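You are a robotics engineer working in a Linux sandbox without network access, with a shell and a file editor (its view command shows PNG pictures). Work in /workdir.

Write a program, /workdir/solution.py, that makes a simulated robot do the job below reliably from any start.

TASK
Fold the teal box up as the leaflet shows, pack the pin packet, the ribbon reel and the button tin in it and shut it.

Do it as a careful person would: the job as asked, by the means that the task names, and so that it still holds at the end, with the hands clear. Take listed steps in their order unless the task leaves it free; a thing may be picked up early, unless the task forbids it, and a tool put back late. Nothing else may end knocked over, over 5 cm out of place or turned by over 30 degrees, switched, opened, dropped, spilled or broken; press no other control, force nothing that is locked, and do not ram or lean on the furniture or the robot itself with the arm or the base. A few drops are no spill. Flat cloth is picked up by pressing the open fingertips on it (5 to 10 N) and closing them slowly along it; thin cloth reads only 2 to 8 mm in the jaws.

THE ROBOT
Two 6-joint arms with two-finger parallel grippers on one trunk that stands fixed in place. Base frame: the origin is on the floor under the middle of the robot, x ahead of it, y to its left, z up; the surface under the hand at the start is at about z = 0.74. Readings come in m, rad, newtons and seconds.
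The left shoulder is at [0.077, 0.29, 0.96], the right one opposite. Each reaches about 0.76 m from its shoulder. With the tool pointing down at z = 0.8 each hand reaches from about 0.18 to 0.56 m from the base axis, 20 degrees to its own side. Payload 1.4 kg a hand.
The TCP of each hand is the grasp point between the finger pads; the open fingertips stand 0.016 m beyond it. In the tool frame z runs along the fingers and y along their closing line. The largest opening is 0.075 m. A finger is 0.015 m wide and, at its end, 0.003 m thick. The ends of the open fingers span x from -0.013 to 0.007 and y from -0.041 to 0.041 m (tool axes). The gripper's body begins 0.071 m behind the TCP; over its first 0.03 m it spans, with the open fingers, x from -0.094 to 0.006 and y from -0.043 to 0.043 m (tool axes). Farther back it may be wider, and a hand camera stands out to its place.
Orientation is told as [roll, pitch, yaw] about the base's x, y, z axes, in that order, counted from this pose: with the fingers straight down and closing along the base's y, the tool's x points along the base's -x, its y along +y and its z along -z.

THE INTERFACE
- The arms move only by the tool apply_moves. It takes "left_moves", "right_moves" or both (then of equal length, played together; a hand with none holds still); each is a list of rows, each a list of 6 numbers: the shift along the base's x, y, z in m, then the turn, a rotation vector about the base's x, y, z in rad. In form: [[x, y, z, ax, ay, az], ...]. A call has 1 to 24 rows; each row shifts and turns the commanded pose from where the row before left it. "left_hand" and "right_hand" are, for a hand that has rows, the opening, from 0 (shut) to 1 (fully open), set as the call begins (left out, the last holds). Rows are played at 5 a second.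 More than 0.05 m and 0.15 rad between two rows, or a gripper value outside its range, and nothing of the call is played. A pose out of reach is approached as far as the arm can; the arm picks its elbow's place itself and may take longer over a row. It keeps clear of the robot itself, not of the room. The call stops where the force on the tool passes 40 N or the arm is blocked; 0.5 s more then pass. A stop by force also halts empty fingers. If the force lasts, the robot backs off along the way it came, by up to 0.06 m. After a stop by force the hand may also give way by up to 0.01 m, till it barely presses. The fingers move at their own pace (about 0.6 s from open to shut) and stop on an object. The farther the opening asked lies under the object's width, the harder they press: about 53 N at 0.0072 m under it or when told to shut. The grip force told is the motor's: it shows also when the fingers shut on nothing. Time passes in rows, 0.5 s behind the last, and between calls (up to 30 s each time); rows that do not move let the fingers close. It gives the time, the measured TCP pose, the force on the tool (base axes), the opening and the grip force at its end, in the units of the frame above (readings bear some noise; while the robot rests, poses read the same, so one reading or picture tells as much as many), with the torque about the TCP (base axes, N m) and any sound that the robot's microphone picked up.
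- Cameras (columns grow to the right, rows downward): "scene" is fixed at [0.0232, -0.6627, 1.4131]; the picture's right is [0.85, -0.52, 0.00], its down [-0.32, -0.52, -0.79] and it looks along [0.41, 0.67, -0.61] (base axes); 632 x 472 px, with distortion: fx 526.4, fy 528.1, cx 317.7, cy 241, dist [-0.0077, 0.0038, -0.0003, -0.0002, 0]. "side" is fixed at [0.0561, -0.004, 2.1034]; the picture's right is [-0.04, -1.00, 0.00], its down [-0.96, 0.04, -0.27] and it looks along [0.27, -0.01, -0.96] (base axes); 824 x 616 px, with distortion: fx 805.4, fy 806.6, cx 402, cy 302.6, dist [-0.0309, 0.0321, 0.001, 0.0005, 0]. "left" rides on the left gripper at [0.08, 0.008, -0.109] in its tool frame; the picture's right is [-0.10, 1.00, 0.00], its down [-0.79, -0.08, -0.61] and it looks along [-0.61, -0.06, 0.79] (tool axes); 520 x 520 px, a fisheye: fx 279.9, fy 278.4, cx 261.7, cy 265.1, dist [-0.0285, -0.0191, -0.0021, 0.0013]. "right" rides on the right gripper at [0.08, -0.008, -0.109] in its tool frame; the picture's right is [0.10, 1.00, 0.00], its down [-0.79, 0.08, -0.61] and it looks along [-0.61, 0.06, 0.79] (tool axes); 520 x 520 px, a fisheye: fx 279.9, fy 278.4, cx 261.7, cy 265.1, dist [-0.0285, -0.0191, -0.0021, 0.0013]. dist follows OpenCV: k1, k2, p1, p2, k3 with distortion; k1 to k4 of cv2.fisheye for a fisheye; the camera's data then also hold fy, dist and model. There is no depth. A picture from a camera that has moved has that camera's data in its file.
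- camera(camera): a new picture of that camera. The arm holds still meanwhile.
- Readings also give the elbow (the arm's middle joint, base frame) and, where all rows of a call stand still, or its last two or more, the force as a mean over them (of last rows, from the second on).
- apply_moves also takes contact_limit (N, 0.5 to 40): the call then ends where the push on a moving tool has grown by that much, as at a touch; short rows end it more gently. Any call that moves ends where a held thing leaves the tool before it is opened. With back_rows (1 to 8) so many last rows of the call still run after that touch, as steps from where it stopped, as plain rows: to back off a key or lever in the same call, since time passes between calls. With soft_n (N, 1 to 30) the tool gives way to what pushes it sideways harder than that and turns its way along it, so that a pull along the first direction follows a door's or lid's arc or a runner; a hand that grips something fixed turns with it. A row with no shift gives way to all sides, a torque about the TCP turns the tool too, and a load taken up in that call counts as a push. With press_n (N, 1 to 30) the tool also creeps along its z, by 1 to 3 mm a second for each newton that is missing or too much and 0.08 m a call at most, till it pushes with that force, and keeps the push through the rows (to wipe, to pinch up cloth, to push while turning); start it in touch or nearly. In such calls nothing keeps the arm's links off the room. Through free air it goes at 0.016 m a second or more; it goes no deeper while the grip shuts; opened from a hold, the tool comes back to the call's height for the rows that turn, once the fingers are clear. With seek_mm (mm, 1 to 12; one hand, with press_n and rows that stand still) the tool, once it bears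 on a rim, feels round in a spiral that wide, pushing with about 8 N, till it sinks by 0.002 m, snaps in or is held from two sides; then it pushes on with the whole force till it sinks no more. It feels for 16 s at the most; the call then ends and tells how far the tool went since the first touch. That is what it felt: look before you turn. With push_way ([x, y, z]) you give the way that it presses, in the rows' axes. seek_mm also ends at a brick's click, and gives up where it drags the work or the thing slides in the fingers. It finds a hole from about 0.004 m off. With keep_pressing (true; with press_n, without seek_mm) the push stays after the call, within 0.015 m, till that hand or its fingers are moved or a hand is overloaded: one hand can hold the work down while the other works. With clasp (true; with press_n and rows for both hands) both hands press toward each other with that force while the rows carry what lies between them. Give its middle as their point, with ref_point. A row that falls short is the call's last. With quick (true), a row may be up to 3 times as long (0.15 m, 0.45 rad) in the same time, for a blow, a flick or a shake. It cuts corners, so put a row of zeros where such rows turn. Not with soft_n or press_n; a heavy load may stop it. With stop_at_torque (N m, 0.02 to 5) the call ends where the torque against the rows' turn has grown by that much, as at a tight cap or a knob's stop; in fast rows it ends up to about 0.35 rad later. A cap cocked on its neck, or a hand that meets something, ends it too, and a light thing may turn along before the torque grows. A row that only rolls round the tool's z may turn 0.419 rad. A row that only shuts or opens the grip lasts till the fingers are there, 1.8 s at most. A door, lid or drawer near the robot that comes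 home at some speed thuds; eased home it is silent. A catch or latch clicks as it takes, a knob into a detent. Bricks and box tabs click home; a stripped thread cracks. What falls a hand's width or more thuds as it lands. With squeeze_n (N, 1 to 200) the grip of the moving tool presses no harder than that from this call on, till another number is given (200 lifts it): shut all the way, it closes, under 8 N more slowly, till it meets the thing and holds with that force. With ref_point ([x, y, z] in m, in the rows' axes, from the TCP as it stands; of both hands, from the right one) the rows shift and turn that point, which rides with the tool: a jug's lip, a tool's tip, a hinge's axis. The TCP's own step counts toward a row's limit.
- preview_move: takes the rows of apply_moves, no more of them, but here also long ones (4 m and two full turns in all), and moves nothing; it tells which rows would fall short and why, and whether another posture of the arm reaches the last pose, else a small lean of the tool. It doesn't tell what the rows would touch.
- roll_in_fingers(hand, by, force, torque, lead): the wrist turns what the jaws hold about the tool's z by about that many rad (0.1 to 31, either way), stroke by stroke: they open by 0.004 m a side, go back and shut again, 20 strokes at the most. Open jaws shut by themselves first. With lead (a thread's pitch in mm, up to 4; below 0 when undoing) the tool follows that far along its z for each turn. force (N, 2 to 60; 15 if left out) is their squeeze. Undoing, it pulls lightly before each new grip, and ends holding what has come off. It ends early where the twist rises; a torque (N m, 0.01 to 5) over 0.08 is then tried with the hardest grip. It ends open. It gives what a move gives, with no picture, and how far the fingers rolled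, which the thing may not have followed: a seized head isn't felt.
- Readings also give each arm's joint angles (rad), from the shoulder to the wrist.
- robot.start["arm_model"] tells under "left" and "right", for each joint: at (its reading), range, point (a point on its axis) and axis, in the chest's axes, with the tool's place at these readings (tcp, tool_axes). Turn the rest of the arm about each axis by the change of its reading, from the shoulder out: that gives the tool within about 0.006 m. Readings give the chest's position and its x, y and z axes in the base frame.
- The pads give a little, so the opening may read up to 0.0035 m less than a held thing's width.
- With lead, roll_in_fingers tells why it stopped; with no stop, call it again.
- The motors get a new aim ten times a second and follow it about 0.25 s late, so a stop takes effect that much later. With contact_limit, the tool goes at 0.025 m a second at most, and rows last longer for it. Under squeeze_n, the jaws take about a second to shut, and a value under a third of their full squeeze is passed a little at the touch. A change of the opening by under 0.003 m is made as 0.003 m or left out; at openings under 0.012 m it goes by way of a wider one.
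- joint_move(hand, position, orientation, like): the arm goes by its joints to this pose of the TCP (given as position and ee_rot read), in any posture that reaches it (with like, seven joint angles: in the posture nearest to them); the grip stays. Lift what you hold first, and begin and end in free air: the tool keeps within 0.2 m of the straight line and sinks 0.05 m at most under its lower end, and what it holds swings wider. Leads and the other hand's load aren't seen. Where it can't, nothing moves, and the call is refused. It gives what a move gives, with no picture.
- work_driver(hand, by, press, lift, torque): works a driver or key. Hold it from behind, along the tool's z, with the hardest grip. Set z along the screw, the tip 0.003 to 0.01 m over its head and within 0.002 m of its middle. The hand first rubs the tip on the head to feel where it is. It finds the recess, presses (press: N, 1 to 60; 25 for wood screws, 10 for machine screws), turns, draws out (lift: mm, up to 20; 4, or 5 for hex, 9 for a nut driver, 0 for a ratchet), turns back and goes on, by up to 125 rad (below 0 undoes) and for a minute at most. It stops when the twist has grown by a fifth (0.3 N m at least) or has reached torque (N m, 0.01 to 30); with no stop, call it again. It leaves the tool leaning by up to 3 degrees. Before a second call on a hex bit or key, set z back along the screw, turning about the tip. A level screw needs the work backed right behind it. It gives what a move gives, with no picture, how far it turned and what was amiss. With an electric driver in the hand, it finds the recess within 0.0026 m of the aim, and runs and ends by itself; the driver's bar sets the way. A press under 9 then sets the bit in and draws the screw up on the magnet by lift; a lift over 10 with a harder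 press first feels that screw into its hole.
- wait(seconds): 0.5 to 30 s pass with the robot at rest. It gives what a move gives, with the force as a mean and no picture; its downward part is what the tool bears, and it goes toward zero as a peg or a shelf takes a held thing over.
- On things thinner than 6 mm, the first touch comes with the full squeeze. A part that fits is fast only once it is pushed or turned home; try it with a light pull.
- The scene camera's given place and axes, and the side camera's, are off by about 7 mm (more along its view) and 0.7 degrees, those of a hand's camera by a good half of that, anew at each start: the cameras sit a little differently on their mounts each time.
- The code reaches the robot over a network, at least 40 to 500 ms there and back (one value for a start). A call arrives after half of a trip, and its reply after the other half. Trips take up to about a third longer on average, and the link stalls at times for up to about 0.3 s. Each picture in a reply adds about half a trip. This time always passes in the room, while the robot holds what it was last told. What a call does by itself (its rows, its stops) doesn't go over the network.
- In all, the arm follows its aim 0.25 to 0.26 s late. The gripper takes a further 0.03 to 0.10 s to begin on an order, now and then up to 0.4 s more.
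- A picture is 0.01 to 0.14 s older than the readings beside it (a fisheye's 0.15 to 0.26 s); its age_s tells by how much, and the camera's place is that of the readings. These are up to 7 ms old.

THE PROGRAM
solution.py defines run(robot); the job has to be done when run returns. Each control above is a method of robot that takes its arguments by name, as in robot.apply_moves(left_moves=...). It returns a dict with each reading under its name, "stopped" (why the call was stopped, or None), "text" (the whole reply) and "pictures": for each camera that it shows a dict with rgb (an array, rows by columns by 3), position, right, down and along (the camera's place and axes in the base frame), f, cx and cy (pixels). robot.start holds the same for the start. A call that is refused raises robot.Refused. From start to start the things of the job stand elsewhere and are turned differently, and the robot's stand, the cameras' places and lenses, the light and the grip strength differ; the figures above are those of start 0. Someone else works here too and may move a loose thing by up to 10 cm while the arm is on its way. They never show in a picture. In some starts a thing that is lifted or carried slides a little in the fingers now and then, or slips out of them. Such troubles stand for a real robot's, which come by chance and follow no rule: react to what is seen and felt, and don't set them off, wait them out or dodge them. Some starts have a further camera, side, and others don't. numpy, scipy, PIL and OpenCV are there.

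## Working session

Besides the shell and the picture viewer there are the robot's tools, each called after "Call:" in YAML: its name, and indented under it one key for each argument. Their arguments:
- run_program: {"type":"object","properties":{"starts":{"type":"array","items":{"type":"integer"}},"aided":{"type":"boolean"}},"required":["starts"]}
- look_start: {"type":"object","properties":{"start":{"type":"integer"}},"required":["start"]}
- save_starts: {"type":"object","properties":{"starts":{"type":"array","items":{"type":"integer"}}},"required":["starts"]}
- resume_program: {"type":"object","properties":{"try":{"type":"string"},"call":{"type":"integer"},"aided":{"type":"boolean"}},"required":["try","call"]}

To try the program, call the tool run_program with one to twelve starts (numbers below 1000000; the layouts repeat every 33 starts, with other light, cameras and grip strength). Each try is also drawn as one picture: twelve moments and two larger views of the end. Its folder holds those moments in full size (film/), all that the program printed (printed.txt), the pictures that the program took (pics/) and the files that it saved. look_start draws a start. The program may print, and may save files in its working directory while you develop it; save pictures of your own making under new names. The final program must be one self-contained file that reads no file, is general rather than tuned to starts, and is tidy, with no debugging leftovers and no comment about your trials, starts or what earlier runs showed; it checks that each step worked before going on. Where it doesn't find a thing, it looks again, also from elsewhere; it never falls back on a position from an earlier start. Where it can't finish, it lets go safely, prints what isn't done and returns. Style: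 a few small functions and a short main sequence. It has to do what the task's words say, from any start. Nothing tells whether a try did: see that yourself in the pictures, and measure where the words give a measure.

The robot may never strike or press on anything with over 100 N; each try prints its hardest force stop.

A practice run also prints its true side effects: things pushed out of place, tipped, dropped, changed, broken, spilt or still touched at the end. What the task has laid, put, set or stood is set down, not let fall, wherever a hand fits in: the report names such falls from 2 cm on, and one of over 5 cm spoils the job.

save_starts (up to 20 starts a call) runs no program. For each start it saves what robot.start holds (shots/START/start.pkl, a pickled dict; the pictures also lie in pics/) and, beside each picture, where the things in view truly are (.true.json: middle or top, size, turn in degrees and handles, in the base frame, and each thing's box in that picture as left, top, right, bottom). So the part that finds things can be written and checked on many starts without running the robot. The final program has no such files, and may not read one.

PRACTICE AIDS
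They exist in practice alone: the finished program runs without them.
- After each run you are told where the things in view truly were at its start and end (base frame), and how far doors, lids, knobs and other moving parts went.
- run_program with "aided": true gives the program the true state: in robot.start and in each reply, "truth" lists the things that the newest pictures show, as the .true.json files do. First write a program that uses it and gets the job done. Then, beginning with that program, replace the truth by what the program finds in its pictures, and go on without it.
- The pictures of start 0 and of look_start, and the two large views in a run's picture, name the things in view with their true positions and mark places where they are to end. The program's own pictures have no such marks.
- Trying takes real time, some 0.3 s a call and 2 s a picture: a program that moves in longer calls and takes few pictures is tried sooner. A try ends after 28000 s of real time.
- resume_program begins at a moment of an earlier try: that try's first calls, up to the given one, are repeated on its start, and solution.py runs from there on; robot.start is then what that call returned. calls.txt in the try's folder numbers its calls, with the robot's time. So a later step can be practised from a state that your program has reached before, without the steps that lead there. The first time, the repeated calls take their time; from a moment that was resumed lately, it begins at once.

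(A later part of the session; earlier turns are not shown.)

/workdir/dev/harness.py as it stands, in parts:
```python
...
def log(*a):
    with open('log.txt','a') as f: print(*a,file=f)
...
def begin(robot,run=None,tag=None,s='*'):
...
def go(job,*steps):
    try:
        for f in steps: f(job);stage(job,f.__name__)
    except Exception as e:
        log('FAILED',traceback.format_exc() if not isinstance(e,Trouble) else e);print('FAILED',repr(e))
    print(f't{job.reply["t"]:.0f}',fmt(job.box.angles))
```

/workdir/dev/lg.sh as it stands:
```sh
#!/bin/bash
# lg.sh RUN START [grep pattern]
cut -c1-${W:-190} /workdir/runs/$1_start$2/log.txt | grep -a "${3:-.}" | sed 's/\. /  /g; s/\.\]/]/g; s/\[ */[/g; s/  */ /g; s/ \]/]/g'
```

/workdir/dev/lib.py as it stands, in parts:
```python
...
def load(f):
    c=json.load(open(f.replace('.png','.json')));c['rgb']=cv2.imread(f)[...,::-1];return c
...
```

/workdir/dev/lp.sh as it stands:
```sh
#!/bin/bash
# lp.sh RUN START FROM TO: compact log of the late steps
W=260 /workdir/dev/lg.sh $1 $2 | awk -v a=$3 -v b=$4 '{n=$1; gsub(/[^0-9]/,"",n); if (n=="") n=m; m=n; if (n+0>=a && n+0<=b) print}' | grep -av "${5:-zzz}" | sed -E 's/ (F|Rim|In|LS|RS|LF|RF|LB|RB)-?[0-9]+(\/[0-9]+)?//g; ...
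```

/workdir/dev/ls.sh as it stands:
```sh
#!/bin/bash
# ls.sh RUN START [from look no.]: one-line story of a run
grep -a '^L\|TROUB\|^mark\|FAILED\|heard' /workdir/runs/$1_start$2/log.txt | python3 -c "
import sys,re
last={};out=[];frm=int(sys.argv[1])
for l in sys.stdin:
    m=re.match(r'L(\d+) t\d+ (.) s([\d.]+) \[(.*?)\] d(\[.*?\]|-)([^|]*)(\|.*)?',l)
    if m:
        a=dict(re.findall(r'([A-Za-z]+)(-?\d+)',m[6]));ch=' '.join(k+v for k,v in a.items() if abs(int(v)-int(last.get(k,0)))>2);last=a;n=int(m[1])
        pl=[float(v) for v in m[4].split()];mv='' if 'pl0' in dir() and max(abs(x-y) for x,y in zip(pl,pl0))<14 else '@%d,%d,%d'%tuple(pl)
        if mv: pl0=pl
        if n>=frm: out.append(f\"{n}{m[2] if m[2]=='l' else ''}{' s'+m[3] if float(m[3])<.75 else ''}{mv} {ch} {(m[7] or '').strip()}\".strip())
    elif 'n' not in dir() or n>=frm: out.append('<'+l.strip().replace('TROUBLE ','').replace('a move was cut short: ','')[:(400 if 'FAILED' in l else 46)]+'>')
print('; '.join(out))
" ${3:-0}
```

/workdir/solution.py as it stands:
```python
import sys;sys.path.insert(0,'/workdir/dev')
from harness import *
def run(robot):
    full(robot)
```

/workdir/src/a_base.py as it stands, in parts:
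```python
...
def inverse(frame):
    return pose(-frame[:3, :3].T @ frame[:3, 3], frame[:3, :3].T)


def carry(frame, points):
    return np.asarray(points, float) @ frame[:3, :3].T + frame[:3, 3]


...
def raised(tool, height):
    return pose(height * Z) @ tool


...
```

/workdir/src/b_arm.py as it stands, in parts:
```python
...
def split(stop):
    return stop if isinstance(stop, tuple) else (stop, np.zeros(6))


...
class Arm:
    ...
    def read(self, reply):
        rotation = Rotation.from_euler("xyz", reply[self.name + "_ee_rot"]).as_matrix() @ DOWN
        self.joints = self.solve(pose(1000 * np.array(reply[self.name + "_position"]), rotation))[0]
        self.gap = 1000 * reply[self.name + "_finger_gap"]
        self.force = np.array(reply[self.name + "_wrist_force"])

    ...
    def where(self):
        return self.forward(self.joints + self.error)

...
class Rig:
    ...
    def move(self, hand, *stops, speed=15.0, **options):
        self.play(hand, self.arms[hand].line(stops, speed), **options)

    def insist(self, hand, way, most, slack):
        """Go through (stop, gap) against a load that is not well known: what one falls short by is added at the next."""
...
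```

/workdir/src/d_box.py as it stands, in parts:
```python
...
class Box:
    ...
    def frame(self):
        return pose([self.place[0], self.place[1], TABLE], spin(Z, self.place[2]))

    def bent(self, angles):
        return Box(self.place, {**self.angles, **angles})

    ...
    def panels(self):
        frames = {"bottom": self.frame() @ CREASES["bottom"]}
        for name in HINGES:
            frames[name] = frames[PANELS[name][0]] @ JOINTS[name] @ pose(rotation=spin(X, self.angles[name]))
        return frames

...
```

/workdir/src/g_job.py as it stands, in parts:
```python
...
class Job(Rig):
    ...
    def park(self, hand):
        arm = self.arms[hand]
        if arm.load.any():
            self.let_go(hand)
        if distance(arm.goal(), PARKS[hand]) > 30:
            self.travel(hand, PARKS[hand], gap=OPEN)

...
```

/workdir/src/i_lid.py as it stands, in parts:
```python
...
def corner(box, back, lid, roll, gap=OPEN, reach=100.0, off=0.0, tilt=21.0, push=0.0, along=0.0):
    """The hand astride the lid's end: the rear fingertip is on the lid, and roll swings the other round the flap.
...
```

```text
truly, parts that move: teal box inner wall turns from 90 (shut) to 0 (open) degrees: 0 at the start, 0 to 113.3 on the way, 95.2 at the end; teal box right front ear turns from 90 (shut) to 0 (open) degrees: -0 at the start, -25.8 to 152.7 on the way, 89.5 at the end; teal box right side turns from 90 (shut) to 0 (open) degrees: 0 at the start, 0 to 145.2 on the way, 89.7 at the end; teal box wall top turns from 90 (shut) to 0 (open) degrees: -0 at the start, -0 to 84.4 on the way, 83.8 at the end; teal box front wall turns from 90 (shut) to 0 (open) degrees: -0 at the start, -0.1 to 90.6 on the way, 89.3 at the end; teal box left front ear turns from 90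 (shut) to 0 (open) degrees: -0 at the start, -30.8 to 155.5 on the way, 89.5 at the end; teal box right back ear turns from 90 (shut) to 0 (open) degrees: 0 at the start, -25.8 to 151.7 on the way, 89.3 at the end; teal box back wall turns from 90 (shut) to 0 (open) degrees: -0 at the start, -0.4 to 90.6 on the way, 87.3 at the end
t1324 F90 Rim80 In99 B88 Lid92 Fl87 LS91 LF92 LB91 LW92 RS90 RF92 RB90 RW99

start 146: the program ran to its end; ended at 1352 s after 637 calls; force stops 0; side effects: none; picture: runs/087_start146/film.png
truly, at the start (base frame, m): teal box middle [0.461, -0.164, 0.741], turned -135.0 degrees; pin packet middle [0.5, 0.211, 0.756], turned -47.0 degrees; teal box inside top [0.462, -0.165, 0.743], turned -135.0 degrees; ribbon reel middle [0.446, 0.159, 0.756], turned 130.0 degrees; button tin middle [0.382, 0.118, 0.756], turned -58.0 degrees; teal box right front ear middle [0.317, -0.165, 0.741], turned to -0.0 degrees (shut 90.0, open 0.0); teal box wall top middle [0.374, -0.077, 0.741], turned to -0.0 degrees (shut 90.0, open 0.0); teal box inner wall middle [0.357, -0.059, 0.741], turned to 0.0 degrees (shut 90.0, open 0.0); teal box front wall middle [0.392, -0.094, 0.741], turned to -0.0 degrees (shut 90.0, open 0.0); goods tray middle [0.443, 0.163, 0.745], turned -50.0 degrees; teal box right side middle [0.388, -0.237, 0.741], turned to 0.0 degrees (shut 90.0, open 0.0); teal box left front ear middle [0.463, -0.02, 0.741], turned to -0.0 degrees (shut 90.0, open 0.0); teal box left side middle [0.534, -0.091, 0.741], turned to 0.0 degrees (shut 90.0, open 0.0); teal box right back ear middle [0.457, -0.306, 0.741], turned to 0.0 degrees (shut 90.0, open 0.0); teal box back wall middle [0.53, -0.234, 0.741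], turned to -0.0 degrees (shut 90.0, open 0.0); teal box left back ear middle [0.603, -0.161, 0.741], turned to 0.0 degrees (shut 90.0, open 0.0)
truly, at the end (base frame, m): teal box middle [0.412, -0.177, 0.741], turned 180.0 degrees; pin packet middle [0.374, -0.187, 0.753], turned -90.0 degrees; teal box inside top [0.412, -0.178, 0.743], turned 180.0 degrees; ribbon reel middle [0.435, -0.203, 0.753], turned -16.0 degrees; button tin middle [0.441, -0.152, 0.753], turned -22.0 degrees; teal box right back ear middle [0.354, -0.25, 0.763], turned to 89.3 degrees (shut 90.0, open 0.0); teal box back wall middle [0.411, -0.254, 0.763], turned to 87.3 degrees (shut 90.0, open 0.0); teal box right lid wing middle [0.336, -0.181, 0.765], turned to 94.1 degrees (shut 90.0, open 0.0); teal box right side middle [0.33, -0.176, 0.763], turned to 89.7 degrees (shut 90.0, open 0.0); teal box lid middle [0.412, -0.184, 0.781], turned to 95.4 degrees (shut 90.0, open 0.0); teal box left back ear middle [0.469, -0.25, 0.763], turned to 89.3 degrees (shut 90.0, open 0.0); teal box left lid wing middle [0.488, -0.182, 0.765], turned to 90.3 degrees (shut 90.0, open 0.0); teal box right front ear middle [0.357, -0.103, 0.763], turned to 89.5 degrees (shut 90.0, open 0.0); teal box left side middle [0.493, -0.177, 0.763], turned to 89.7 degrees (shut 90.0, open 0.0); goods tray middle [0.443, 0.163, 0.745], turned -50.0 degrees; teal box wall top middle [0.412, -0.103, 0.785], turned to 81.6 degrees (shut 90.0, open 0.0)
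truly, parts that move: teal box right front ear turns from 90 (shut) to 0 (open) degrees: -0 at the start, -11.8 to 148.7 on the way, 89.5 at the end; teal box wall top turns from 90 (shut) to 0 (open) degrees: -0 at the start, -0 to 93.4 on the way, 81.6 at the end; teal box inner wall turns from 90 (shut) to 0 (open) degrees: 0 at the start, 0 to 111.8 on the way, 97.4 at the end; teal box front wall turns from 90 (shut) to 0 (open) degrees: -0 at the start, -0.1 to 90.6 on the way, 89.4 at the end; teal box right side turns from 90 (shut) to 0 (open) degrees: 0 at the start, 0 to 141.7 on the way, 89.7 at the end; teal box left front ear turns from 90 (shut) to 0 (open) degrees: -0 at the start, -27.9 to 155.8 on the way, 89.5 at the end; teal box left side turns from 90 (shut) to 0 (open) degrees: 0 at the start, 0 to 146.5 on the way, 89.7 at the end; teal box right back ear turns from 90 (shut) to 0 (open) degrees: 0 at the start, -11.9 to 141.5 on the way, 89.3 at the end
t1352 F90 Rim80 In99 B88 Lid91 Fl75 LS91 LF92 LB92 LW89 RS90 RF89 RB85 RW96
```

```bash
cd /workdir; dev/ls.sh 087 142 330; C=170 dev/lp.sh 087 142 545 610; for s in 157 151 147 141 139 133 137 140 143 145 146; do echo -n "$s: "; W=260 dev/lg.sh 087 $s "pinch_flap\|tuck_in" | sed -E 's/.*(m[0-9]+ [a-z_]+).*off(\[[^]]*\]) g([0-9]+).* B([0-9]+) Lid([0-9]+) Fl([0-9]+).*/B\4L\5F\6/' | cut -c1-14 | tr '\n' ' '; echo; done
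```

```text
338 LW3 | In98/93 Rim80/86; 350 LW25 | In98/93 Rim80/86; <the outer finger has missed the edge>; 363 LW47 | In98/93 Rim80/86; 374 s0.74 LW97 | In98/93 Rim80/86; 380  | In98/93 Rim80/86; 390 RW13 | In98/93 Rim80/86; 401 RW33 | In98/93 Rim80/86 RW33/37; 409 RW60 | In98/93 Rim80/86; 420 RW96 | In98/93 Rim80/86; 425  | In98/93 Rim80/86; 436 Fl29 | In98/93 Rim80/86; 444 Fl62 | In98/93 Rim80/86; 447  | In98/93 Rim80/86; 456 B23 LW92 | In98/93 Rim80/86; 459  | In99/93 Rim80/86; 465 s0.73 B48 Fl52 | Fl52/63 In99/93 Rim80/86; <mark fold_lid: call 465 t944>; 490l  | Rim80/86 In99/93; 499l  | Rim80/86 In99/93 Fl53/63; 515l s0.62  | Rim80/86 In99/93; 521l  | Rim80/86 Fl53/63 In99/93; 543l  | Rim80/86 In99/93 Fl53/63; 551l  | Rim80/86 In99/93 Fl54/63; <mark pack: call 551 t1094>; 555l  | Rim80/86 In99/93 Fl55/63; 561 s0.69 Fl58 | In99/93 Rim80/86 Fl58/63; 564 B91 Lid19 Fl64 | In98/93 Rim80/86; <the lid does not go home>; 588 s0.69 B66 Lid79 Fl23 | Rim80/87 Lid79/65 In98/92; <the lid does not stay shut>; <the lid does not stay shut>; <FAILED shut>
 m547 set_down l [-29 -24 5] [1 -1 0] g48 f[1 -1 8] [386 -175 178] B45 Fl63
[548] left hand out of reach, approached as far as the arm can: row 1 (row 1: the arm can't take that pose from this posture; short by 0.0 m and 0.087 rad)
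 m548 set_down l [-30 -24 7] [-0 -1 2] g56 f[0 -1 0] [386 -175 178] B45 Fl63
 m549 set_down l [-34 -20 85] [-4 3 2] g56 f[-0 -1 -0] [386 -175 178] B45 Fl63
 m550 set_down l [-32 -22 126] [-2 1 -6] g75 f[-0 0 -1] [386 -175 178] B45 Fl63
L551 t1094 l s0.93 [391 -173 -181] d[5.4 2 1.5] B46 Lid2 Fl54 | Fl54/63
mark pack: call 551 t1094
L555 t1100 l s0.82 [391 -174 -180] d[4.8 1 1.6] B47 Lid2 Fl55 | Fl55/63
 m556 step l [9 -22 21] [6 -4 -6] g75 f[1 -2 15] [386 -175 178] B45 Fl63
L561 t1112 r s0.69 [396 -168 -181] d[10.2 7.2 1.3] B48 Lid2 Fl58 | Fl58/63
 m562 raise_lid r [22 208 169] [-0 -1 2] g75 f[0 0 1] [386 -175 178] Lid5 Fl63
 m563 raise_lid r [4 28 181] [4 -3 -1] g75 f[-0 1 1] [386 -175 178] B91 Lid20 Fl63
L564 t1124 r s0.88 [397 -169 -180] d[10.5 6.1 1.5] B91 Lid19 Fl64 |
 m565 pinch_flap r [4 32 169] [4 -3 -4] g64 f[1 0 0] [386 -175 178] B91 Lid20 Fl63
 m566 pinch_flap r [5 30 161] [5 -3 -4] g57 f[0 -1 -1] [386 -175 178] Lid19 Fl66
 m567 pinch_flap r [4 29 157] [4 -5 -1] g49 f[-1 -1 2] [386 -175 178] Lid22 Fl86
 m568 pinch_flap r [4 27 155] [4 -9 1] g41 f[-2 -1 3] [386 -175 178] Lid24 Fl104
 m569 pinch_flap r [4 30 155] [4 -7 1] g35 f[-0 -1 5] [386 -175 178] Lid25 Fl114
 m570 pinch_flap r [4 29 155] [4 -7 2] g35 f[0 -1 4] [386 -175 178] Lid25 Fl114
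 m571 let_go l [13 -15 25] [-1 2 4] g75 f[0 -1 6] [386 -175 178] Lid25 Fl114
 m572 let_go l [17 -20 38] [3 -4 -9] g75 f[0 -1 -1] [386 -175 178] Lid25 Fl113
 m573 let_go l [9 -11 100] [-5 5 9] g75 f[0 -0 -1] [386 -175 178] Lid25 Fl113
 m579 tuck_in r [0 -52 69] [0 -13 12] g35 f[2 -1 8] [388 -177 178] Lid80 Fl76
 m580 insist r [-0 -51 67] [-0 -12 9] g39 f[-2 -3 8] [388 -177 178] Lid81 Fl72
 m581 insist r [-1 -53 54] [-1 -10 -6] g44 f[-2 -3 5] [388 -178 178] Lid88 Fl42
 m582 insist r [3 -45 55] [3 3 -7] g51 f[-3 -3 2] [387 -180 178] Lid88 Fl40
 m583 insist r [2 -46 58] [2 6 -5] g60 f[-1 -1 1] [387 -181 178] Lid88 Fl40
 m584 tuck_in r [4 -49 50] [4 4 1] g60 f[-1 0 24] [387 -181 178] Lid89 Fl-7
 TROUBLE the lid does not go home
 m585 let_go r [4 -54 53] [0 -6 3] g75 f[-2 -2 5] [387 -181 178] Lid92
 m586 let_go r [5 -49 69] [1 -2 -6] g75 f[1 0 0] [387 -182 178] Lid83 Fl16
 m587 let_go r [1 -49 118] [-3 -2 -2] g75 f[0 -0 -0] [387 -181 178] Lid65 Fl21
L588 t1164 r s0.69 [396 -168 -181] d[9.4 13.5 1.5] B66 Lid79 Fl23 | Lid79/65
 TROUBLE the lid does not stay shut
 m589 let_go l [147 -589 203] [-3 -1 0] g75 f[0 1 -0] [387 -181 178] Lid64 Fl21
 m590 let_go l [146 -589 231] [-3 -2 3] g75 f[0 0 -1] [387 -181 178] Lid64 Fl21
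 m591 let_go l [144 -590 272] [-5 -2 -1] g75 f[1 0 -1] [387 -181 178] Lid64 Fl21
 m592 let_go r [5 -43 120] [1 -1 -0] g75 f[1 0 -0] [387 -181 178] Lid64 Fl21
 m593 let_go r [3 -40 140] [-0 0 -5] g75 f[0 1 -0] [387 -181 178] Lid62 Fl21
 m594 let_go r [-0 -41 186] [-4 -1 -3] g75 f[-1 1 -0] [387 -181 178] Lid56 Fl21
 TROUBLE the lid does not stay shut
 m595 let_go l [148 -588 272] [-1 -1 -0] g75 f[0 -1 1] [387 -181 178] Lid54 Fl21
 m595 let_go l [148 -588 272] [-1 -1 -0] g75 f[0 -1 1] [387 -181 178] Lid54 Fl21
 m595 let_go l [148 -588 272] [-1 -1 -0] g75 f[0 -1 1] [387 -181 178] Lid54 Fl21
 m596 let_go r [6 -40 184] [2 -0 -3] g75 f[-2 -0 0] [387 -181 178] Lid54 Fl21
 m597 let_go r [0 -40 206] [-4 -2 -6] g75 f[1 -0 0] [387 -181 178] Lid54 Fl21
 m598 let_go r [21 -29 254] [-11 -6 -3] g75 f[-0 -0 -1] [387 -181 178] Lid54 Fl21
FAILED shut
157:  m535 pinch_fl  m536 pinch_fl  m537 pinch_fl  m538 pinch_fl  m539 pinch_fl  m540 pinch_fl  m549 tuck_in   m554 tuck_in   m555 tuck_in  
151:  m601 pinch_fl  m602 pinch_fl  m603 pinch_fl  m604 pinch_fl  m605 pinch_fl  m606 pinch_fl  m615 tuck_in   m620 tuck_in   m621 tuck_in  
147:  m685 pinch_fl  m686 pinch_fl  m687 pinch_fl  m688 pinch_fl  m689 pinch_fl  m690 pinch_fl  m699 tuck_in   m704 tuck_in   m705 tuck_in  
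141: B91L19F62  m578 pinch_fl  m579 pinch_fl  m580 pinch_fl  m581 pinch_fl  m582 pinch_fl  m591 tuck_in   m596 tuck_in   m597 tuck_in  
139: B91L18F64  m596 pinch_fl  m597 pinch_fl  m598 pinch_fl  m599 pinch_fl  m600 pinch_fl  m609 tuck_in   m614 tuck_in   m615 tuck_in  
133:  m574 pinch_fl  m575 pinch_fl  m576 pinch_fl  m577 pinch_fl  m578 pinch_fl  m579 pinch_fl  m585 tuck_in   m590 tuck_in   m591 tuck_in  
137: B91L18F66 B91L18F68  m531 pinch_fl  m532 pinch_fl  m533 pinch_fl  m534 pinch_fl  m543 tuck_in   m548 tuck_in   m549 tuck_in  
140:  m605 pinch_fl  m606 pinch_fl  m607 pinch_fl  m608 pinch_fl  m609 pinch_fl  m610 pinch_fl  m619 tuck_in   m624 tuck_in   m625 tuck_in  
143: B91L19F64  m712 pinch_fl  m713 pinch_fl  m714 pinch_fl  m715 pinch_fl  m716 pinch_fl  m723 tuck_in   m728 tuck_in   m729 tuck_in  
145:  m559 pinch_fl  m560 pinch_fl  m561 pinch_fl  m562 pinch_fl  m563 pinch_fl  m564 pinch_fl  m570 tuck_in   m575 tuck_in   m576 tuck_in  
146:  m609 pinch_fl  m610 pinch_fl  m611 pinch_fl  m612 pinch_fl  m613 pinch_fl  m614 pinch_fl  m623 tuck_in   m628 tuck_in   m629 tuck_in  
```

```bash
cd /workdir; cat > dev/cl.py <<'E'
"closing summary: cl.py RUN starts"
import sys,re
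for s in sys.argv[2:]:
    out=[]
    for l in open(f'/workdir/runs/{sys.argv[1]}_start{s}/log.txt',errors='ignore'):
        m=re.match(r'L(\d+) .*?\] d(\[.*?\]|-)',l)
        if m: d=m[2];n=m[1]
        m=re.match(r'\s+m(\d+) (pinch_flap|tuck_in|insist) r tip\[(.*?)\] off\[(.*?)\]',l)
        if m and ' LW' in l or m and m[2]!='insist' or m and out:
            if m[2]=='insist' and not out: continue
            a=dict(re.findall(r' (B|Lid|Fl)(-?\d+)',l));o=[int(float(v)) for v in m[4].split()]
            if not out: out.append('d'+re.sub(r'\s+',' ',d))
            out.append(f"{m[2][0]}{a.get('Lid','')}/{a.get('Fl','')}"+(f'({o[1]},{o[2]})' if m[2]!='pinch_flap' else ''))
    print(s,*out[:1],*out[4:14])
E
python3 dev/cl.py 087 142 157 151 147 141 139 133 137 140 143 145 146;  python3 dev/cl.py 084 101 115 120 99 111 129; W=200 dev/lg.sh 087 142 '^L' | sed -E 's/^(L[0-9]+) t[0-9]+ (.) s([0-9.]+) \[[^]]*\] d(\[[^]]*\]|-).*/\1\2 \4/' | tr '\n' ' '
```

```text
142 d[10.5 6.1 1.5] p24/104 p25/114 p25/114 t80/76(-13,12) i81/72(-12,9) i88/42(-10,-6) i88/40(3,-7) i88/40(6,-5) t89/-7(4,1)
157 d[-1.8 1. 0. ] p21/100 p22/115 p22/115 t83/100(-12,-3) i87/90(-8,-3) i87/90(-3,-6) i87/90(0,-4) i87/90(3,-2) t94/86(2,-6) t95/84(-5,2)
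151 d[7. 5.9 0.4] p24/112 p29/114 p29/114 t88/92(-9,-1) i88/92(-6,-1) i88/91(0,-7) i88/89(2,-6) i89/89(3,-2) t93/87(1,-3) t95/84(-3,-6)
147 d[ 2.1 1.9 -0.1] p21/107 p22/117 p22/117 t83/103(-10,-4) i85/93(-8,-4) i87/90(-2,-6) i87/90(0,-6) i87/90(2,-2) t94/86(1,-6) t95/84(-5,-2)
141 d[ 0. 0.5 -1.2] p23/106 p24/116 p24/116 t88/93(-9,-3) i88/93(-6,-3) i89/92(0,-8) i90/90(7,-3) i89/89(-3,-1) t95/84(-3,-4) t95/84(-3,-5)
139 d[ 3.9 -0.3 -0.3] p21/104 p23/114 p23/114 t86/91(-11,-3) i86/91(-8,-3) i88/90(-2,-7) i88/90(-1,-6) i88/90(3,-3) t94/86(2,-6) t95/84(-1,-3)
133 d[3.8 0.3 0.4] p21/106 p22/117 p22/117 t87/90(-10,-4) i87/90(-8,-4) i87/90(-1,-6) i87/90(2,-4) i87/90(3,-1) t94/86(3,-6) t95/84(-3,-4)
137 d[ 1. -3.3 -0.4] p22/109 p23/116 p23/116 t86/91(-11,-3) i86/92(-7,-4) i87/90(-1,-7) i87/90(-1,-5) i87/90(2,-2) t94/86(1,-7) t95/84(-4,-5)
140 d[12.3 12.2 2.8] p23/107 p25/115 p25/115 t88/93(-9,-2) i88/92(-6,-3) i89/91(0,-8) i89/89(6,-3) i88/90(-4,-2) t95/85(-3,-3) t95/84(-4,-2)
143 d[-13.5 -11.2 -2.3] p21/105 p21/116 p21/116 t83/98(-10,-4) i87/90(-6,-5) i87/90(-1,-6) i87/90(-1,-4) i87/90(3,-2) t94/86(2,-9) t95/84(-5,2)
145 d[ 4.7 -6.3 -0.2] p20/107 p21/117 p21/117 t83/106(-9,-3) i86/90(-7,-3) i86/90(-3,-4) i86/90(2,-4) i86/90(5,-1) t94/86(4,-6) t95/84(0,0)
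146 d[-6.2 -4.2 -0.5] p20/105 p20/117 p20/117 t83/108(-10,-3) i87/93(-8,-3) i87/90(-2,-4) i87/90(1,-3) i87/90(3,0) t94/86(2,-6) t95/84(-3,2)
101 d[ 9.4 11.5 1.3] p21/121 p18/125 p18/125 t80/124(-6,1) i84/115(-3,-7) i84/104(-1,-4) i84/92(1,-2) i85/92(2,0) t93/88(1,-4) t95/84(-2,1)
115 d[-2.2 -1.7 -0.3] p21/120 p18/123 p18/123 t82/121(-6,-2) i84/111(-6,-6) i84/92(-4,-2) i86/90(-1,0) i87/90(2,0) t94/86(0,-5) t95/84(-3,1)
120 d[6.2 4.1 0.4] p18/125 p12/134 p12/134 t80/135(-7,7) i83/127(-2,1) i84/111(-3,-3) i85/91(-1,-3) i86/90(3,-1) t94/86(1,-5) t95/84(-4,2)
99 d[-0.8 5. 0.8] p27/114 p29/119 p28/119 t84/109(-9,-4) i87/97(-6,-5) i87/90(-2,-5) i87/90(-2,-4) i87/90(2,-1) t94/86(1,-5) t95/84(-3,-4)
111 d[1.4 2.1 0. ] p22/116 p29/117 p28/117 t86/100(-8,-4) i88/96(-5,-5) i87/90(-2,-4) i87/90(-1,-3) i87/90(3,1) t94/86(2,-5) t95/84(-3,-1)
129 d[0.4 4.2 1.5] p26/114 p38/114 p38/114 t86/90(-10,-1) i86/91(-7,-3) i87/90(-2,-7) i87/90(0,-6) i87/90(1,-3) t94/86(0,-6) t95/84(-4,-4)
L7r [13.9 -5.3 -2.2] L11r [10.2 1.1 -0.1] L16l [4 4 1.3] L21l [3.1 5.1 1.3] L28r [6 6.5 1.3] L38r [6.3 5.6 1.2] L48r [6.6 5.4 1.3] L56r [6.5 6.5 1.3] L61r [6.8 4.9 1.8] L69r [12.3 -0.6 1.9] L75l [12.1 0.4 1.6] L79r [13.1 2.9 2.3] L90r [13 3.6 2.1] L101r [14.2 3.6 2.1] L110r [12.9 3.8 2] L122r [12.5 3.6 2] L125r [11.9 2.5 1.7] L136r [12.6 1.9 1.6] L138r [12.2 2.2 1.6] L148r [11.9 1.4 1.5] L150r [12.1 3.6 1.4] L160r [12.5 2.4 1.8] L163r [12.1 2.3 1.8] L173r [11.7 2.4 1.7] L176r [10.7 2 1.5] L186r [10.7 2.5 0.6] L192r [11.1 2.4 0.7] L202r [11.2 2 0.7] L213r [11.2 2.2 0.7] L224r [11.1 2.5 0.7] L237r [11 4 0.7] L250r [10.9 3.5 0.7] L259r [10.5 3.4 0.7] L268r [10.4 3.4 0.7] L271r [11.2 4.4 0.9] L293r [14.2 4.5 1.3] L295r [13.6 2.9 0.8] L299r [12.9 2.2 0.7] L306r [12.6 5.3 0.5] L314r [11.6 4.3 0.3] L322l [5.1 1.7 1.6]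 L326r [6.1 2.5 1.8] L338r [5.7 4 1.9] L350r [6.2 3.7 1.4] L363r [6.6 4.2 1.1] L374r [7.7 4 2.3] L380r [7.5 4.8 2] L390r [7.4 4 1.9] L401r [7.4 3.4 1.8] L409r [7.4 3.7 1.6] L420r [6.7 3.2 1.7] L425r [6.9 3.4 1.8] L436r [7.4 2.7 1.8] L444r [7.7 3.2 1.7] L447r [6.6 4.4 1.5] L456r [6.6 4.8 1.7] L459r [7.5 4.4 1.3] L465r [8.3 5.2 1.2] L490l [2.9 -0.1 1.8] L499l [2.5 -0.8 1.7] L515l [4 0.2 1.8] L521l [4.2 1.2 1.7] L543l [5.7 2.8 1.4] L551l [5.4 2 1.5] L555l [4.8 1 1.6] L561r [10.2 7.2 1.3] L564r [10.5 6.1 1.5] L588r [9.4 13.5 1.5] 
```

```bash
cd /workdir; cat > dev/x1.py <<'E'
import sys;sys.path.insert(0,'/workdir/dev')
from harness import *
def f(job):
    lid=19;job.unsure=RAISED
    for roll, gap, reach, push, along in ((14, 64, 103, 2, 1), (23, 57, 101, 2, 2), (31, 49, 100, 2, 4), (36, 41, 100, 2.5, 5.5),
                                          (36, 34, 100, 2.5, 5.5), (36, 34, 100, 2.5, 3.5)):
        job.move("right", corner(job.box, 91, lid, roll, max(gap, 39), reach, push=push, along=along), gap=gap, speed=10, slips=0)
    job.park("left")
    for share in (0.8, 0.6, 0.4, 0.3,0.2,0.1, 0):
        job.move("right", corner(job.box, 90 + share, 79 + share * (lid - 79), 36, 39, tilt=21 * share, push=2.5, along=ALONG(share)), speed=14)
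    job.insist("right", [(corner(job.box, 90, lid, roll, gap, tilt=0, push=2.5), gap)
                         for lid, roll, gap in ((79, 34, 39), (79, 24, 44), (80, 13, 51), (82, 3, 60))], most=3, slack=14)
    home = [corner(job.box, 90, 90, -6, 60, tilt=0, push=push) for push in (8, 18, 0)]
    job.move("right", *home[:2], speed=8, rest=3)
    job.move("right", home[2], raised(home[2][0], 160), gap=OPEN, speed=20, rest=1)
ALONG=lambda s:2.5
def run(robot):
    go(begin(robot,87,'job564',142),f)
E
cp dev/x1.py solution.py; sed -n '560,566p' runs/087_start142/calls.txt | cut -c1-150
```

```text
560 1111.8 s apply_moves
561 1111.8 s camera
562 1118.6 s apply_moves
563 1124.1 s apply_moves
564 1124.2 s camera
565 1130.1 s apply_moves
566 1131.6 s apply_moves
```

Call:
resume_program:
  try: "087_start142"
  call: 564
  aided: true

```text
start 142: the program ran to its end; ended at 1165 s after 28 calls; force stops 0; side effects: none; picture: runs/088_start142/film.png
truly, at the start (base frame, m): teal box middle [0.398, -0.086, 0.741], turned -161.0 degrees; pin packet middle [0.637, 0.275, 0.756], turned -4.0 degrees; teal box inside top [0.399, -0.087, 0.743], turned -161.0 degrees; ribbon reel middle [0.633, 0.2, 0.756], turned 173.0 degrees; button tin middle [0.615, 0.125, 0.756], turned -15.0 degrees; teal box right front ear middle [0.268, -0.024, 0.741], turned to -0.0 degrees (shut 90.0, open 0.0); teal box right side middle [0.3, -0.119, 0.741], turned to 0.0 degrees (shut 90.0, open 0.0); teal box front wall middle [0.366, 0.008, 0.741], turned to -0.0 degrees (shut 90.0, open 0.0); teal box wall top middle [0.358, 0.031, 0.741], turned to -0.0 degrees (shut 90.0, open 0.0); teal box right back ear middle [0.332, -0.211, 0.741], turned to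 0.0 degrees (shut 90.0, open 0.0); teal box inner wall middle [0.35, 0.054, 0.741], turned to 0.0 degrees (shut 90.0, open 0.0); teal box back wall middle [0.43, -0.179, 0.741], turned to -0.0 degrees (shut 90.0, open 0.0); teal box left front ear middle [0.463, 0.043, 0.741], turned to -0.0 degrees (shut 90.0, open 0.0); teal box left side middle [0.496, -0.052, 0.741], turned to 0.0 degrees (shut 90.0, open 0.0); teal box right lid wing middle [0.372, -0.299, 0.741], turned to 0.0 degrees (shut 90.0, open 0.0); teal box lid middle [0.46, -0.267, 0.741], turned to 0.0 degrees (shut 90.0, open 0.0)
truly, at the end (base frame, m): teal box middle [0.386, -0.142, 0.741], turned 177.0 degrees; pin packet middle [0.348, -0.15, 0.753], turned -93.0 degrees; teal box inside top [0.386, -0.143, 0.743], turned 177.0 degrees; ribbon reel middle [0.413, -0.188, 0.753], turned 41.0 degrees; button tin middle [0.418, -0.117, 0.753], turned -140.0 degrees; teal box lid flap middle [0.383, -0.201, 0.93], turned to -3.2 degrees (shut 90.0, open 0.0); teal box lid middle [0.382, -0.225, 0.844], turned to 54.0 degrees (shut 90.0, open 0.0); teal box right lid wing middle [0.307, -0.205, 0.842], turned to 95.0 degrees (shut 90.0, open 0.0); teal box left lid wing middle [0.459, -0.212, 0.842], turned to 90.0 degrees (shut 90.0, open 0.0); teal box wall top middle [0.39, -0.068, 0.785], turned to 85.6 degrees (shut 90.0, open 0.0); teal box inner wall middle [0.389, -0.072, 0.764], turned to 93.4 degrees (shut 90.0, open 0.0); teal box front wall middle [0.39, -0.065, 0.763], turned to 89.3 degrees (shut 90.0, open 0.0); teal box right front ear middle [0.335, -0.065, 0.763], turned to 89.5 degrees (shut 90.0, open 0.0); teal box left front ear middle [0.444, -0.071, 0.763], turned to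 89.5 degrees (shut 90.0, open 0.0); teal box right side middle [0.304, -0.137, 0.763], turned to 89.2 degrees (shut 90.0, open 0.0); teal box left side middle [0.467, -0.146, 0.763], turned to 89.2 degrees (shut 90.0, open 0.0)
truly, parts that move: teal box right front ear turns from 90 (shut) to 0 (open) degrees: -0 at the start, -9.8 to 150.3 on the way, 89.5 at the end; teal box right side turns from 90 (shut) to 0 (open) degrees: 0 at the start, 0 to 140.9 on the way, 89.2 at the end; teal box front wall turns from 90 (shut) to 0 (open) degrees: -0 at the start, -0.1 to 91.6 on the way, 89.3 at the end; teal box wall top turns from 90 (shut) to 0 (open) degrees: -0 at the start, -0 to 86 on the way, 85.6 at the end; teal box right back ear turns from 90 (shut) to 0 (open) degrees: 0 at the start, -10.1 to 152 on the way, 90.1 at the end; teal box inner wall turns from 90 (shut) to 0 (open) degrees: 0 at the start, 0 to 110.2 on the way, 93.4 at the end; teal box back wall turns from 90 (shut) to 0 (open) degrees: -0 at the start, -1.2 to 90.6 on the way, 90.6 at the end; teal box left front ear turns from 90 (shut) to 0 (open) degrees: -0 at the start, -10.2 to 156 on the way, 89.5 at the end
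t1165 F89 Rim80 In98 B91 Lid19 Fl64 LS90 LF88 LB90 LW92 RS89 RF90 RB92 RW96
```

```bash
cd /workdir; C=170 dev/lp.sh 088 142 565 610; ls runs/088_start142/ runs/088_start142/film | head -40
```

```text
 m565 f r [4 20 168] [4 -4 -1] g64 f[-2 2 0] [386 -175 178] B91 Lid24 Fl63
 m566 f r [4 21 158] [4 -3 -2] g57 f[0 1 1] [386 -175 178] Lid24 Fl64
 m567 f r [3 19 155] [3 -5 1] g49 f[0 1 2] [386 -175 178] Lid26 Fl79
 m568 f r [3 17 158] [3 -9 8] g41 f[1 0 7] [386 -175 178] Lid27 Fl78
 m569 f r [2 17 159] [2 -10 9] g35 f[-1 -2 8] [386 -175 178] B89 Lid28 Fl78
 m570 f r [2 17 159] [2 -10 10] g35 f[-0 -1 7] [386 -175 178] B89 Lid28 Fl78
 m571 let_go l [13 -15 25] [-1 1 3] g75 f[1 -5 7] [386 -175 178] B89 Lid28 Fl77
 m572 let_go l [18 -22 30] [3 -5 -16] g75 f[-2 0 -3] [386 -175 178] Lid28 Fl70
 m573 let_go l [24 -32 61] [9 -16 -30] g75 f[0 -2 -4] [385 -175 -180] Lid32 Fl3
 m580 f r [6 2 133] [6 -5 -5] g34 f[1 1 -0] [386 -154 177] B91 Lid38 Fl4
 m581 f r [6 -14 115] [6 -3 -6] g34 f[2 1 0] [386 -154 177] B91 Lid51 Fl4
 m582 f r [6 -25 95] [6 -0 -7] g34 f[2 1 1] [386 -154 177] B91 Lid65 Fl4
 m583 f r [6 -29 84] [6 1 -7] g34 f[2 1 0] [386 -154 177] Lid72 Fl4
 m584 f r [6 -32 74] [6 2 -6] g34 f[2 1 0] [386 -154 177] Lid78 Fl4
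 m585 f r [5 -34 62] [5 3 -6] g34 f[2 1 0] [386 -154 177] Lid86 Fl4
 m586 f r [3 -36 59] [3 3 3] g34 f[2 1 4] [386 -154 177] Lid88 Fl4
 m587 insist r [3 -35 60] [3 4 2] g39 f[-3 -0 5] [386 -154 177] Lid88 Fl3
 m588 insist r [4 -40 57] [4 3 -3] g44 f[-3 1 4] [386 -150 177] Lid88 Fl2
 m589 insist r [2 -55 53] [2 -8 -9] g51 f[-1 -2 1] [386 -144 177] Lid88 Fl4
 m590 insist r [1 -56 57] [1 -4 -5] g59 f[-2 -1 0] [386 -142 177] Lid85 Fl4
 m591 f r [3 -56 50] [3 -3 1] g59 f[-1 0 24] [386 -142 177] Lid90 Fl-22
 m592 f r [3 -59 202] [3 -5 -7] g75 f[2 0 -1] [386 -142 177] Lid54 Fl-3
mark f: call 592 t1165
runs/088_start142/:
calls.txt
f.pkl
film
film.png
log.txt
pics
printed.txt
solution.py

runs/088_start142/film:
00_0s.png
01_45s.png
02_72s.png
03_128s.png
04_186s.png
05_278s.png
06_351s.png
07_496s.png
08_691s.png
09_902s.png
10_1002s.png
11_1165s.png
```

```bash
cd /workdir; cat > dev/cz.py <<'E'
from harness import *
for s in sys.argv[2:]:
    L=open(f'/workdir/runs/{sys.argv[1]}_start{s}/log.txt',errors='ignore').read()
    n=int(re.search(r'm(\d+) pinch_flap',L)[1])-1
    d,_=pickle.load(open(f'/workdir/runs/{sys.argv[1]}_start{s}/job{n}.pkl','rb'));arm=d['arms']['left'];box=d['box']
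    T=inverse(box.frame())@arm.where();C=carry(T,[(-94,y,-71) for y in(-43,43)])
    out=[]
    for lid in (20,24,28):
        P=np.concatenate([carry(box.bent({'back':91,'lid':lid,'flap':f}).panels()['flap'],BORDERS['flap'][0]) for f in range(60,120,8)])
        Q=carry(inverse(arm.where()),P);out.append(np.linalg.norm(np.maximum(np.maximum([-94,-43,-140]-Q,Q-[6,43,-71]),0),axis=1).min())
    print(s,carry(T,TIP).round(),C.round().tolist(),'lean',np.degrees(np.arccos(-T[2,2])).round(),np.round(out))
E
python3 dev/cz.py 087 142 157 151 147 141 139 133 137 140 143 145 146;python3 dev/cz.py 084 106 129 99; for s in 157 151 147 141 139 133 137 140 143 145 146; do W=260 dev/lg.sh 087 $s | grep -a -A4 "pinch_flap" | grep -a let_go | sed -E 's/.*off(\[[^]]*\]).*/\1/' | tr '\n' ' '; echo; done; ls runs/088_start142/pics | tail -5
```

```text
142 [ 15. -17.  21.] [[56.0, -10.0, 150.0], [-30.0, -9.0, 148.0]] lean 44.0 [9. 0. 0.]
157 [  9. -18.  22.] [[51.0, -12.0, 150.0], [-35.0, -12.0, 150.0]] lean 44.0 [10.  1.  0.]
151 [ 10. -19.  21.] [[52.0, -13.0, 149.0], [-34.0, -11.0, 149.0]] lean 44.0 [11.  1.  0.]
147 [  7. -20.  22.] [[47.0, -10.0, 150.0], [-38.0, -18.0, 149.0]] lean 45.0 [9. 0. 0.]
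141 [  7. -21.  22.] [[49.0, -13.0, 150.0], [-37.0, -14.0, 149.0]] lean 44.0 [12.  2.  0.]
139 [  7. -18.  24.] [[49.0, -12.0, 152.0], [-37.0, -11.0, 151.0]] lean 44.0 [9. 0. 0.]
133 [  7. -23.  22.] [[48.0, -16.0, 151.0], [-38.0, -16.0, 149.0]] lean 44.0 [13.  4.  0.]
137 [  8. -18.  22.] [[50.0, -13.0, 150.0], [-36.0, -12.0, 149.0]] lean 45.0 [11.  1.  0.]
140 [ 11. -18.  23.] [[52.0, -12.0, 151.0], [-34.0, -11.0, 150.0]] lean 44.0 [9. 0. 0.]
143 [  4. -22.  24.] [[45.0, -17.0, 152.0], [-41.0, -17.0, 151.0]] lean 45.0 [13.  3.  0.]
145 [  8. -20.  23.] [[50.0, -14.0, 152.0], [-36.0, -13.0, 151.0]] lean 44.0 [11.  1.  0.]
146 [  9. -21.  23.] [[50.0, -16.0, 152.0], [-36.0, -15.0, 151.0]] lean 45.0 [12.  2.  0.]
106 [  6. -20.  23.] [[47.0, -13.0, 151.0], [-39.0, -13.0, 150.0]] lean 44.0 [11.  1.  0.]
129 [ 11. -18.  23.] [[53.0, -11.0, 152.0], [-33.0, -11.0, 151.0]] lean 44.0 [9. 0. 0.]
99 [  9. -20.  22.] [[51.0, -13.0, 151.0], [-35.0, -13.0, 150.0]] lean 44.0 [11.  1.  0.]
[0 4 4] [-1 3 8] [-3 4 11] 
[-2 2 4] [1 -4 -6] [-8 5 11] 
[-3 2 5] [-1 1 -9] [-4 2 -1] 
[-2 2 3] [-6 3 4] [-9 4 10] 
[-1 1 3] [-1 1 4] [-6 6 15] 
[-3 -1 3] [-3 -3 0] [-9 3 10] 
[-1 2 4] [3 -2 -5] [-5 6 12] 
[-1 1 4] [-2 1 3] [-5 4 10] 
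[-2 3 4] [1 -0 -6] [-2 2 -1] 
[-0 2 4] [2 -0 -9] [-4 5 1] 
[-2 2 5] [-1 0 -9] [-5 4 1] 
618_right.json
618_right.png
```

View /workdir/runs/087_start142/pics/564_right.png

```text
The path /workdir/runs/087_start142/pics/564_right.png does not exist. Please provide a valid path.
```

```bash
cd /workdir; sed -i 's/lid=19;/lid=14;/; s/    job.park("left")/    w=job.arms["left"].where();job.move("left",w,drawn_back(w,70),speed=25);job.park("left")/' dev/x1.py; cp dev/x1.py solution.py
```

```text
(no output)
```

Call:
resume_program:
  try: "087_start142"
  call: 564
  aided: true

```text
start 142: the program ran to its end; ended at 1161 s after 24 calls; force stops 0; side effects: none; picture: runs/089_start142/film.png
truly, at the start (base frame, m): teal box middle [0.398, -0.086, 0.741], turned -161.0 degrees; pin packet middle [0.637, 0.275, 0.756], turned -4.0 degrees; teal box inside top [0.399, -0.087, 0.743], turned -161.0 degrees; ribbon reel middle [0.633, 0.2, 0.756], turned 173.0 degrees; button tin middle [0.615, 0.125, 0.756], turned -15.0 degrees; teal box right front ear middle [0.268, -0.024, 0.741], turned to -0.0 degrees (shut 90.0, open 0.0); teal box right side middle [0.3, -0.119, 0.741], turned to 0.0 degrees (shut 90.0, open 0.0); teal box front wall middle [0.366, 0.008, 0.741], turned to -0.0 degrees (shut 90.0, open 0.0); teal box wall top middle [0.358, 0.031, 0.741], turned to -0.0 degrees (shut 90.0, open 0.0); teal box right back ear middle [0.332, -0.211, 0.741], turned to 0.0 degrees (shut 90.0, open 0.0); teal box inner wall middle [0.35, 0.054, 0.741], turned to 0.0 degrees (shut 90.0, open 0.0); teal box back wall middle [0.43, -0.179, 0.741], turned to -0.0 degrees (shut 90.0, open 0.0); teal box left front ear middle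 [0.463, 0.043, 0.741], turned to -0.0 degrees (shut 90.0, open 0.0); teal box left side middle [0.496, -0.052, 0.741], turned to 0.0 degrees (shut 90.0, open 0.0); teal box right lid wing middle [0.372, -0.299, 0.741], turned to 0.0 degrees (shut 90.0, open 0.0); teal box lid middle [0.46, -0.267, 0.741], turned to 0.0 degrees (shut 90.0, open 0.0)
truly, at the end (base frame, m): teal box middle [0.387, -0.192, 0.741], turned 178.0 degrees; pin packet middle [0.349, -0.199, 0.753], turned -92.0 degrees; teal box inside top [0.387, -0.194, 0.743], turned 178.0 degrees; ribbon reel middle [0.415, -0.235, 0.753], turned 43.0 degrees; button tin middle [0.414, -0.16, 0.753], turned -139.0 degrees; teal box lid flap middle [0.385, -0.26, 0.931], turned to -5.6 degrees (shut 90.0, open 0.0); teal box wall top middle [0.389, -0.119, 0.785], turned to 87.6 degrees (shut 90.0, open 0.0); teal box inner wall middle [0.389, -0.123, 0.764], turned to 91.4 degrees (shut 90.0, open 0.0); teal box front wall middle [0.389, -0.115, 0.763], turned to 89.3 degrees (shut 90.0, open 0.0); teal box lid middle [0.384, -0.279, 0.844], turned to 52.9 degrees (shut 90.0, open 0.0); teal box right lid wing middle [0.309, -0.26, 0.843], turned to 94.6 degrees (shut 90.0, open 0.0); teal box left lid wing middle [0.462, -0.265, 0.843], turned to 90.0 degrees (shut 90.0, open 0.0); teal box right side middle [0.305, -0.19, 0.763], turned to 89.6 degrees (shut 90.0, open 0.0); teal box left side middle [0.469, -0.195, 0.763], turned to 89.6 degrees (shut 90.0, open 0.0); teal box right back ear middle [0.328, -0.264, 0.763], turned to 88.2 degrees (shut 90.0, open 0.0); teal box left back ear middle [0.442, -0.268, 0.763], turned to 89.1 degrees (shut 90.0, open 0.0)
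truly, parts that move: teal box right front ear turns from 90 (shut) to 0 (open) degrees: -0 at the start, -0 to 89.6 on the way, 89.5 at the end; teal box right side turns from 90 (shut) to 0 (open) degrees: 0 at the start, 0 to 89.6 on the way, 89.6 at the end; teal box front wall turns from 90 (shut) to 0 (open) degrees: -0 at the start, -0 to 89.3 on the way, 89.3 at the end; teal box wall top turns from 90 (shut) to 0 (open) degrees: -0 at the start, -0 to 87.6 on the way, 87.6 at the end; teal box right back ear turns from 90 (shut) to 0 (open) degrees: 0 at the start, 0 to 90.1 on the way, 88.2 at the end; teal box inner wall turns from 90 (shut) to 0 (open) degrees: 0 at the start, 0 to 93.5 on the way, 91.4 at the end; teal box back wall turns from 90 (shut) to 0 (open) degrees: -0 at the start, -0 to 90.6 on the way, 90 at the end; teal box left front ear turns from 90 (shut) to 0 (open) degrees: -0 at the start, -0 to -0 on the way, -0 at the end
t1161 F89 Rim80 In98 B91 Lid19 Fl64 LS90 LF88 LB90 LW92 RS89 RF90 RB92 RW96
```

```bash
cd /workdir; C=170 dev/lp.sh 089 142 565 610
```

```text
 m565 f r [3 32 168] [3 -3 -4] g64 f[1 0 1] [386 -175 178] B91 Lid20 Fl63
 m566 f r [5 30 162] [5 -3 -3] g57 f[-0 0 0] [386 -175 178] B91 Lid19 Fl64
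 m567 f r [4 29 157] [4 -5 -1] g49 f[-1 -1 2] [386 -175 178] B91 Lid21 Fl87
 m568 f r [4 27 155] [4 -9 0] g41 f[-1 -1 5] [386 -175 178] B90 Lid23 Fl106
 m569 f r [3 29 155] [3 -7 1] g35 f[-1 -1 6] [386 -175 178] B89 Lid24 Fl115
 m570 f r [3 29 156] [3 -7 2] g35 f[-0 -1 4] [386 -175 178] B89 Lid24 Fl115
 m571 f l [10 -63 77] [-3 2 6] g75 f[-1 2 -0] [386 -175 178] B89 Lid24 Fl115
 m576 f r [4 3 143] [4 -10 1] g35 f[2 -1 2] [386 -175 178] B91 Lid34 Fl113
 m577 f r [3 -18 124] [3 -11 -2] g35 f[3 -2 2] [386 -175 178] B90 Lid48 Fl110
 m578 f r [3 -33 101] [3 -10 -4] g35 f[2 -2 2] [386 -175 178] B90 Lid61 Fl106
 m579 f r [4 -34 88] [4 -5 -6] g34 f[2 0 1] [387 -185 178] B90 Lid68 Fl92
 m580 f r [3 -38 75] [3 -4 -7] g34 f[2 1 0] [387 -188 178] B90 Lid74 Fl81
 m581 f r [3 -39 70] [3 -2 0] g34 f[1 1 3] [388 -190 178] B90 Lid77 Fl77
 m582 f r [2 -39 68] [2 -0 11] g34 f[1 -1 7] [388 -190 178] B86 Lid81 Fl71
 m583 insist r [3 -39 64] [3 -0 7] g39 f[-2 -2 6] [387 -193 178] B86 Lid82 Fl68
 m584 insist r [2 -48 52] [2 -5 -8] g44 f[-3 -2 2] [387 -193 178] B91 Lid85 Fl42
 m585 insist r [2 -49 55] [2 -2 -7] g51 f[-2 -1 1] [387 -193 178] B90 Lid85 Fl41
 m586 insist r [2 -51 59] [2 1 -3] g60 f[-2 -1 1] [387 -193 178] B91 Lid85 Fl42
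 m587 f r [3 -51 51] [3 2 2] g60 f[-2 0 23] [387 -193 178] B90 Lid89 Fl-6
 m588 f r [2 -55 203] [2 -2 -6] g75 f[1 1 -0] [387 -192 178] Lid53 Fl-6
mark f: call 588 t1161
```

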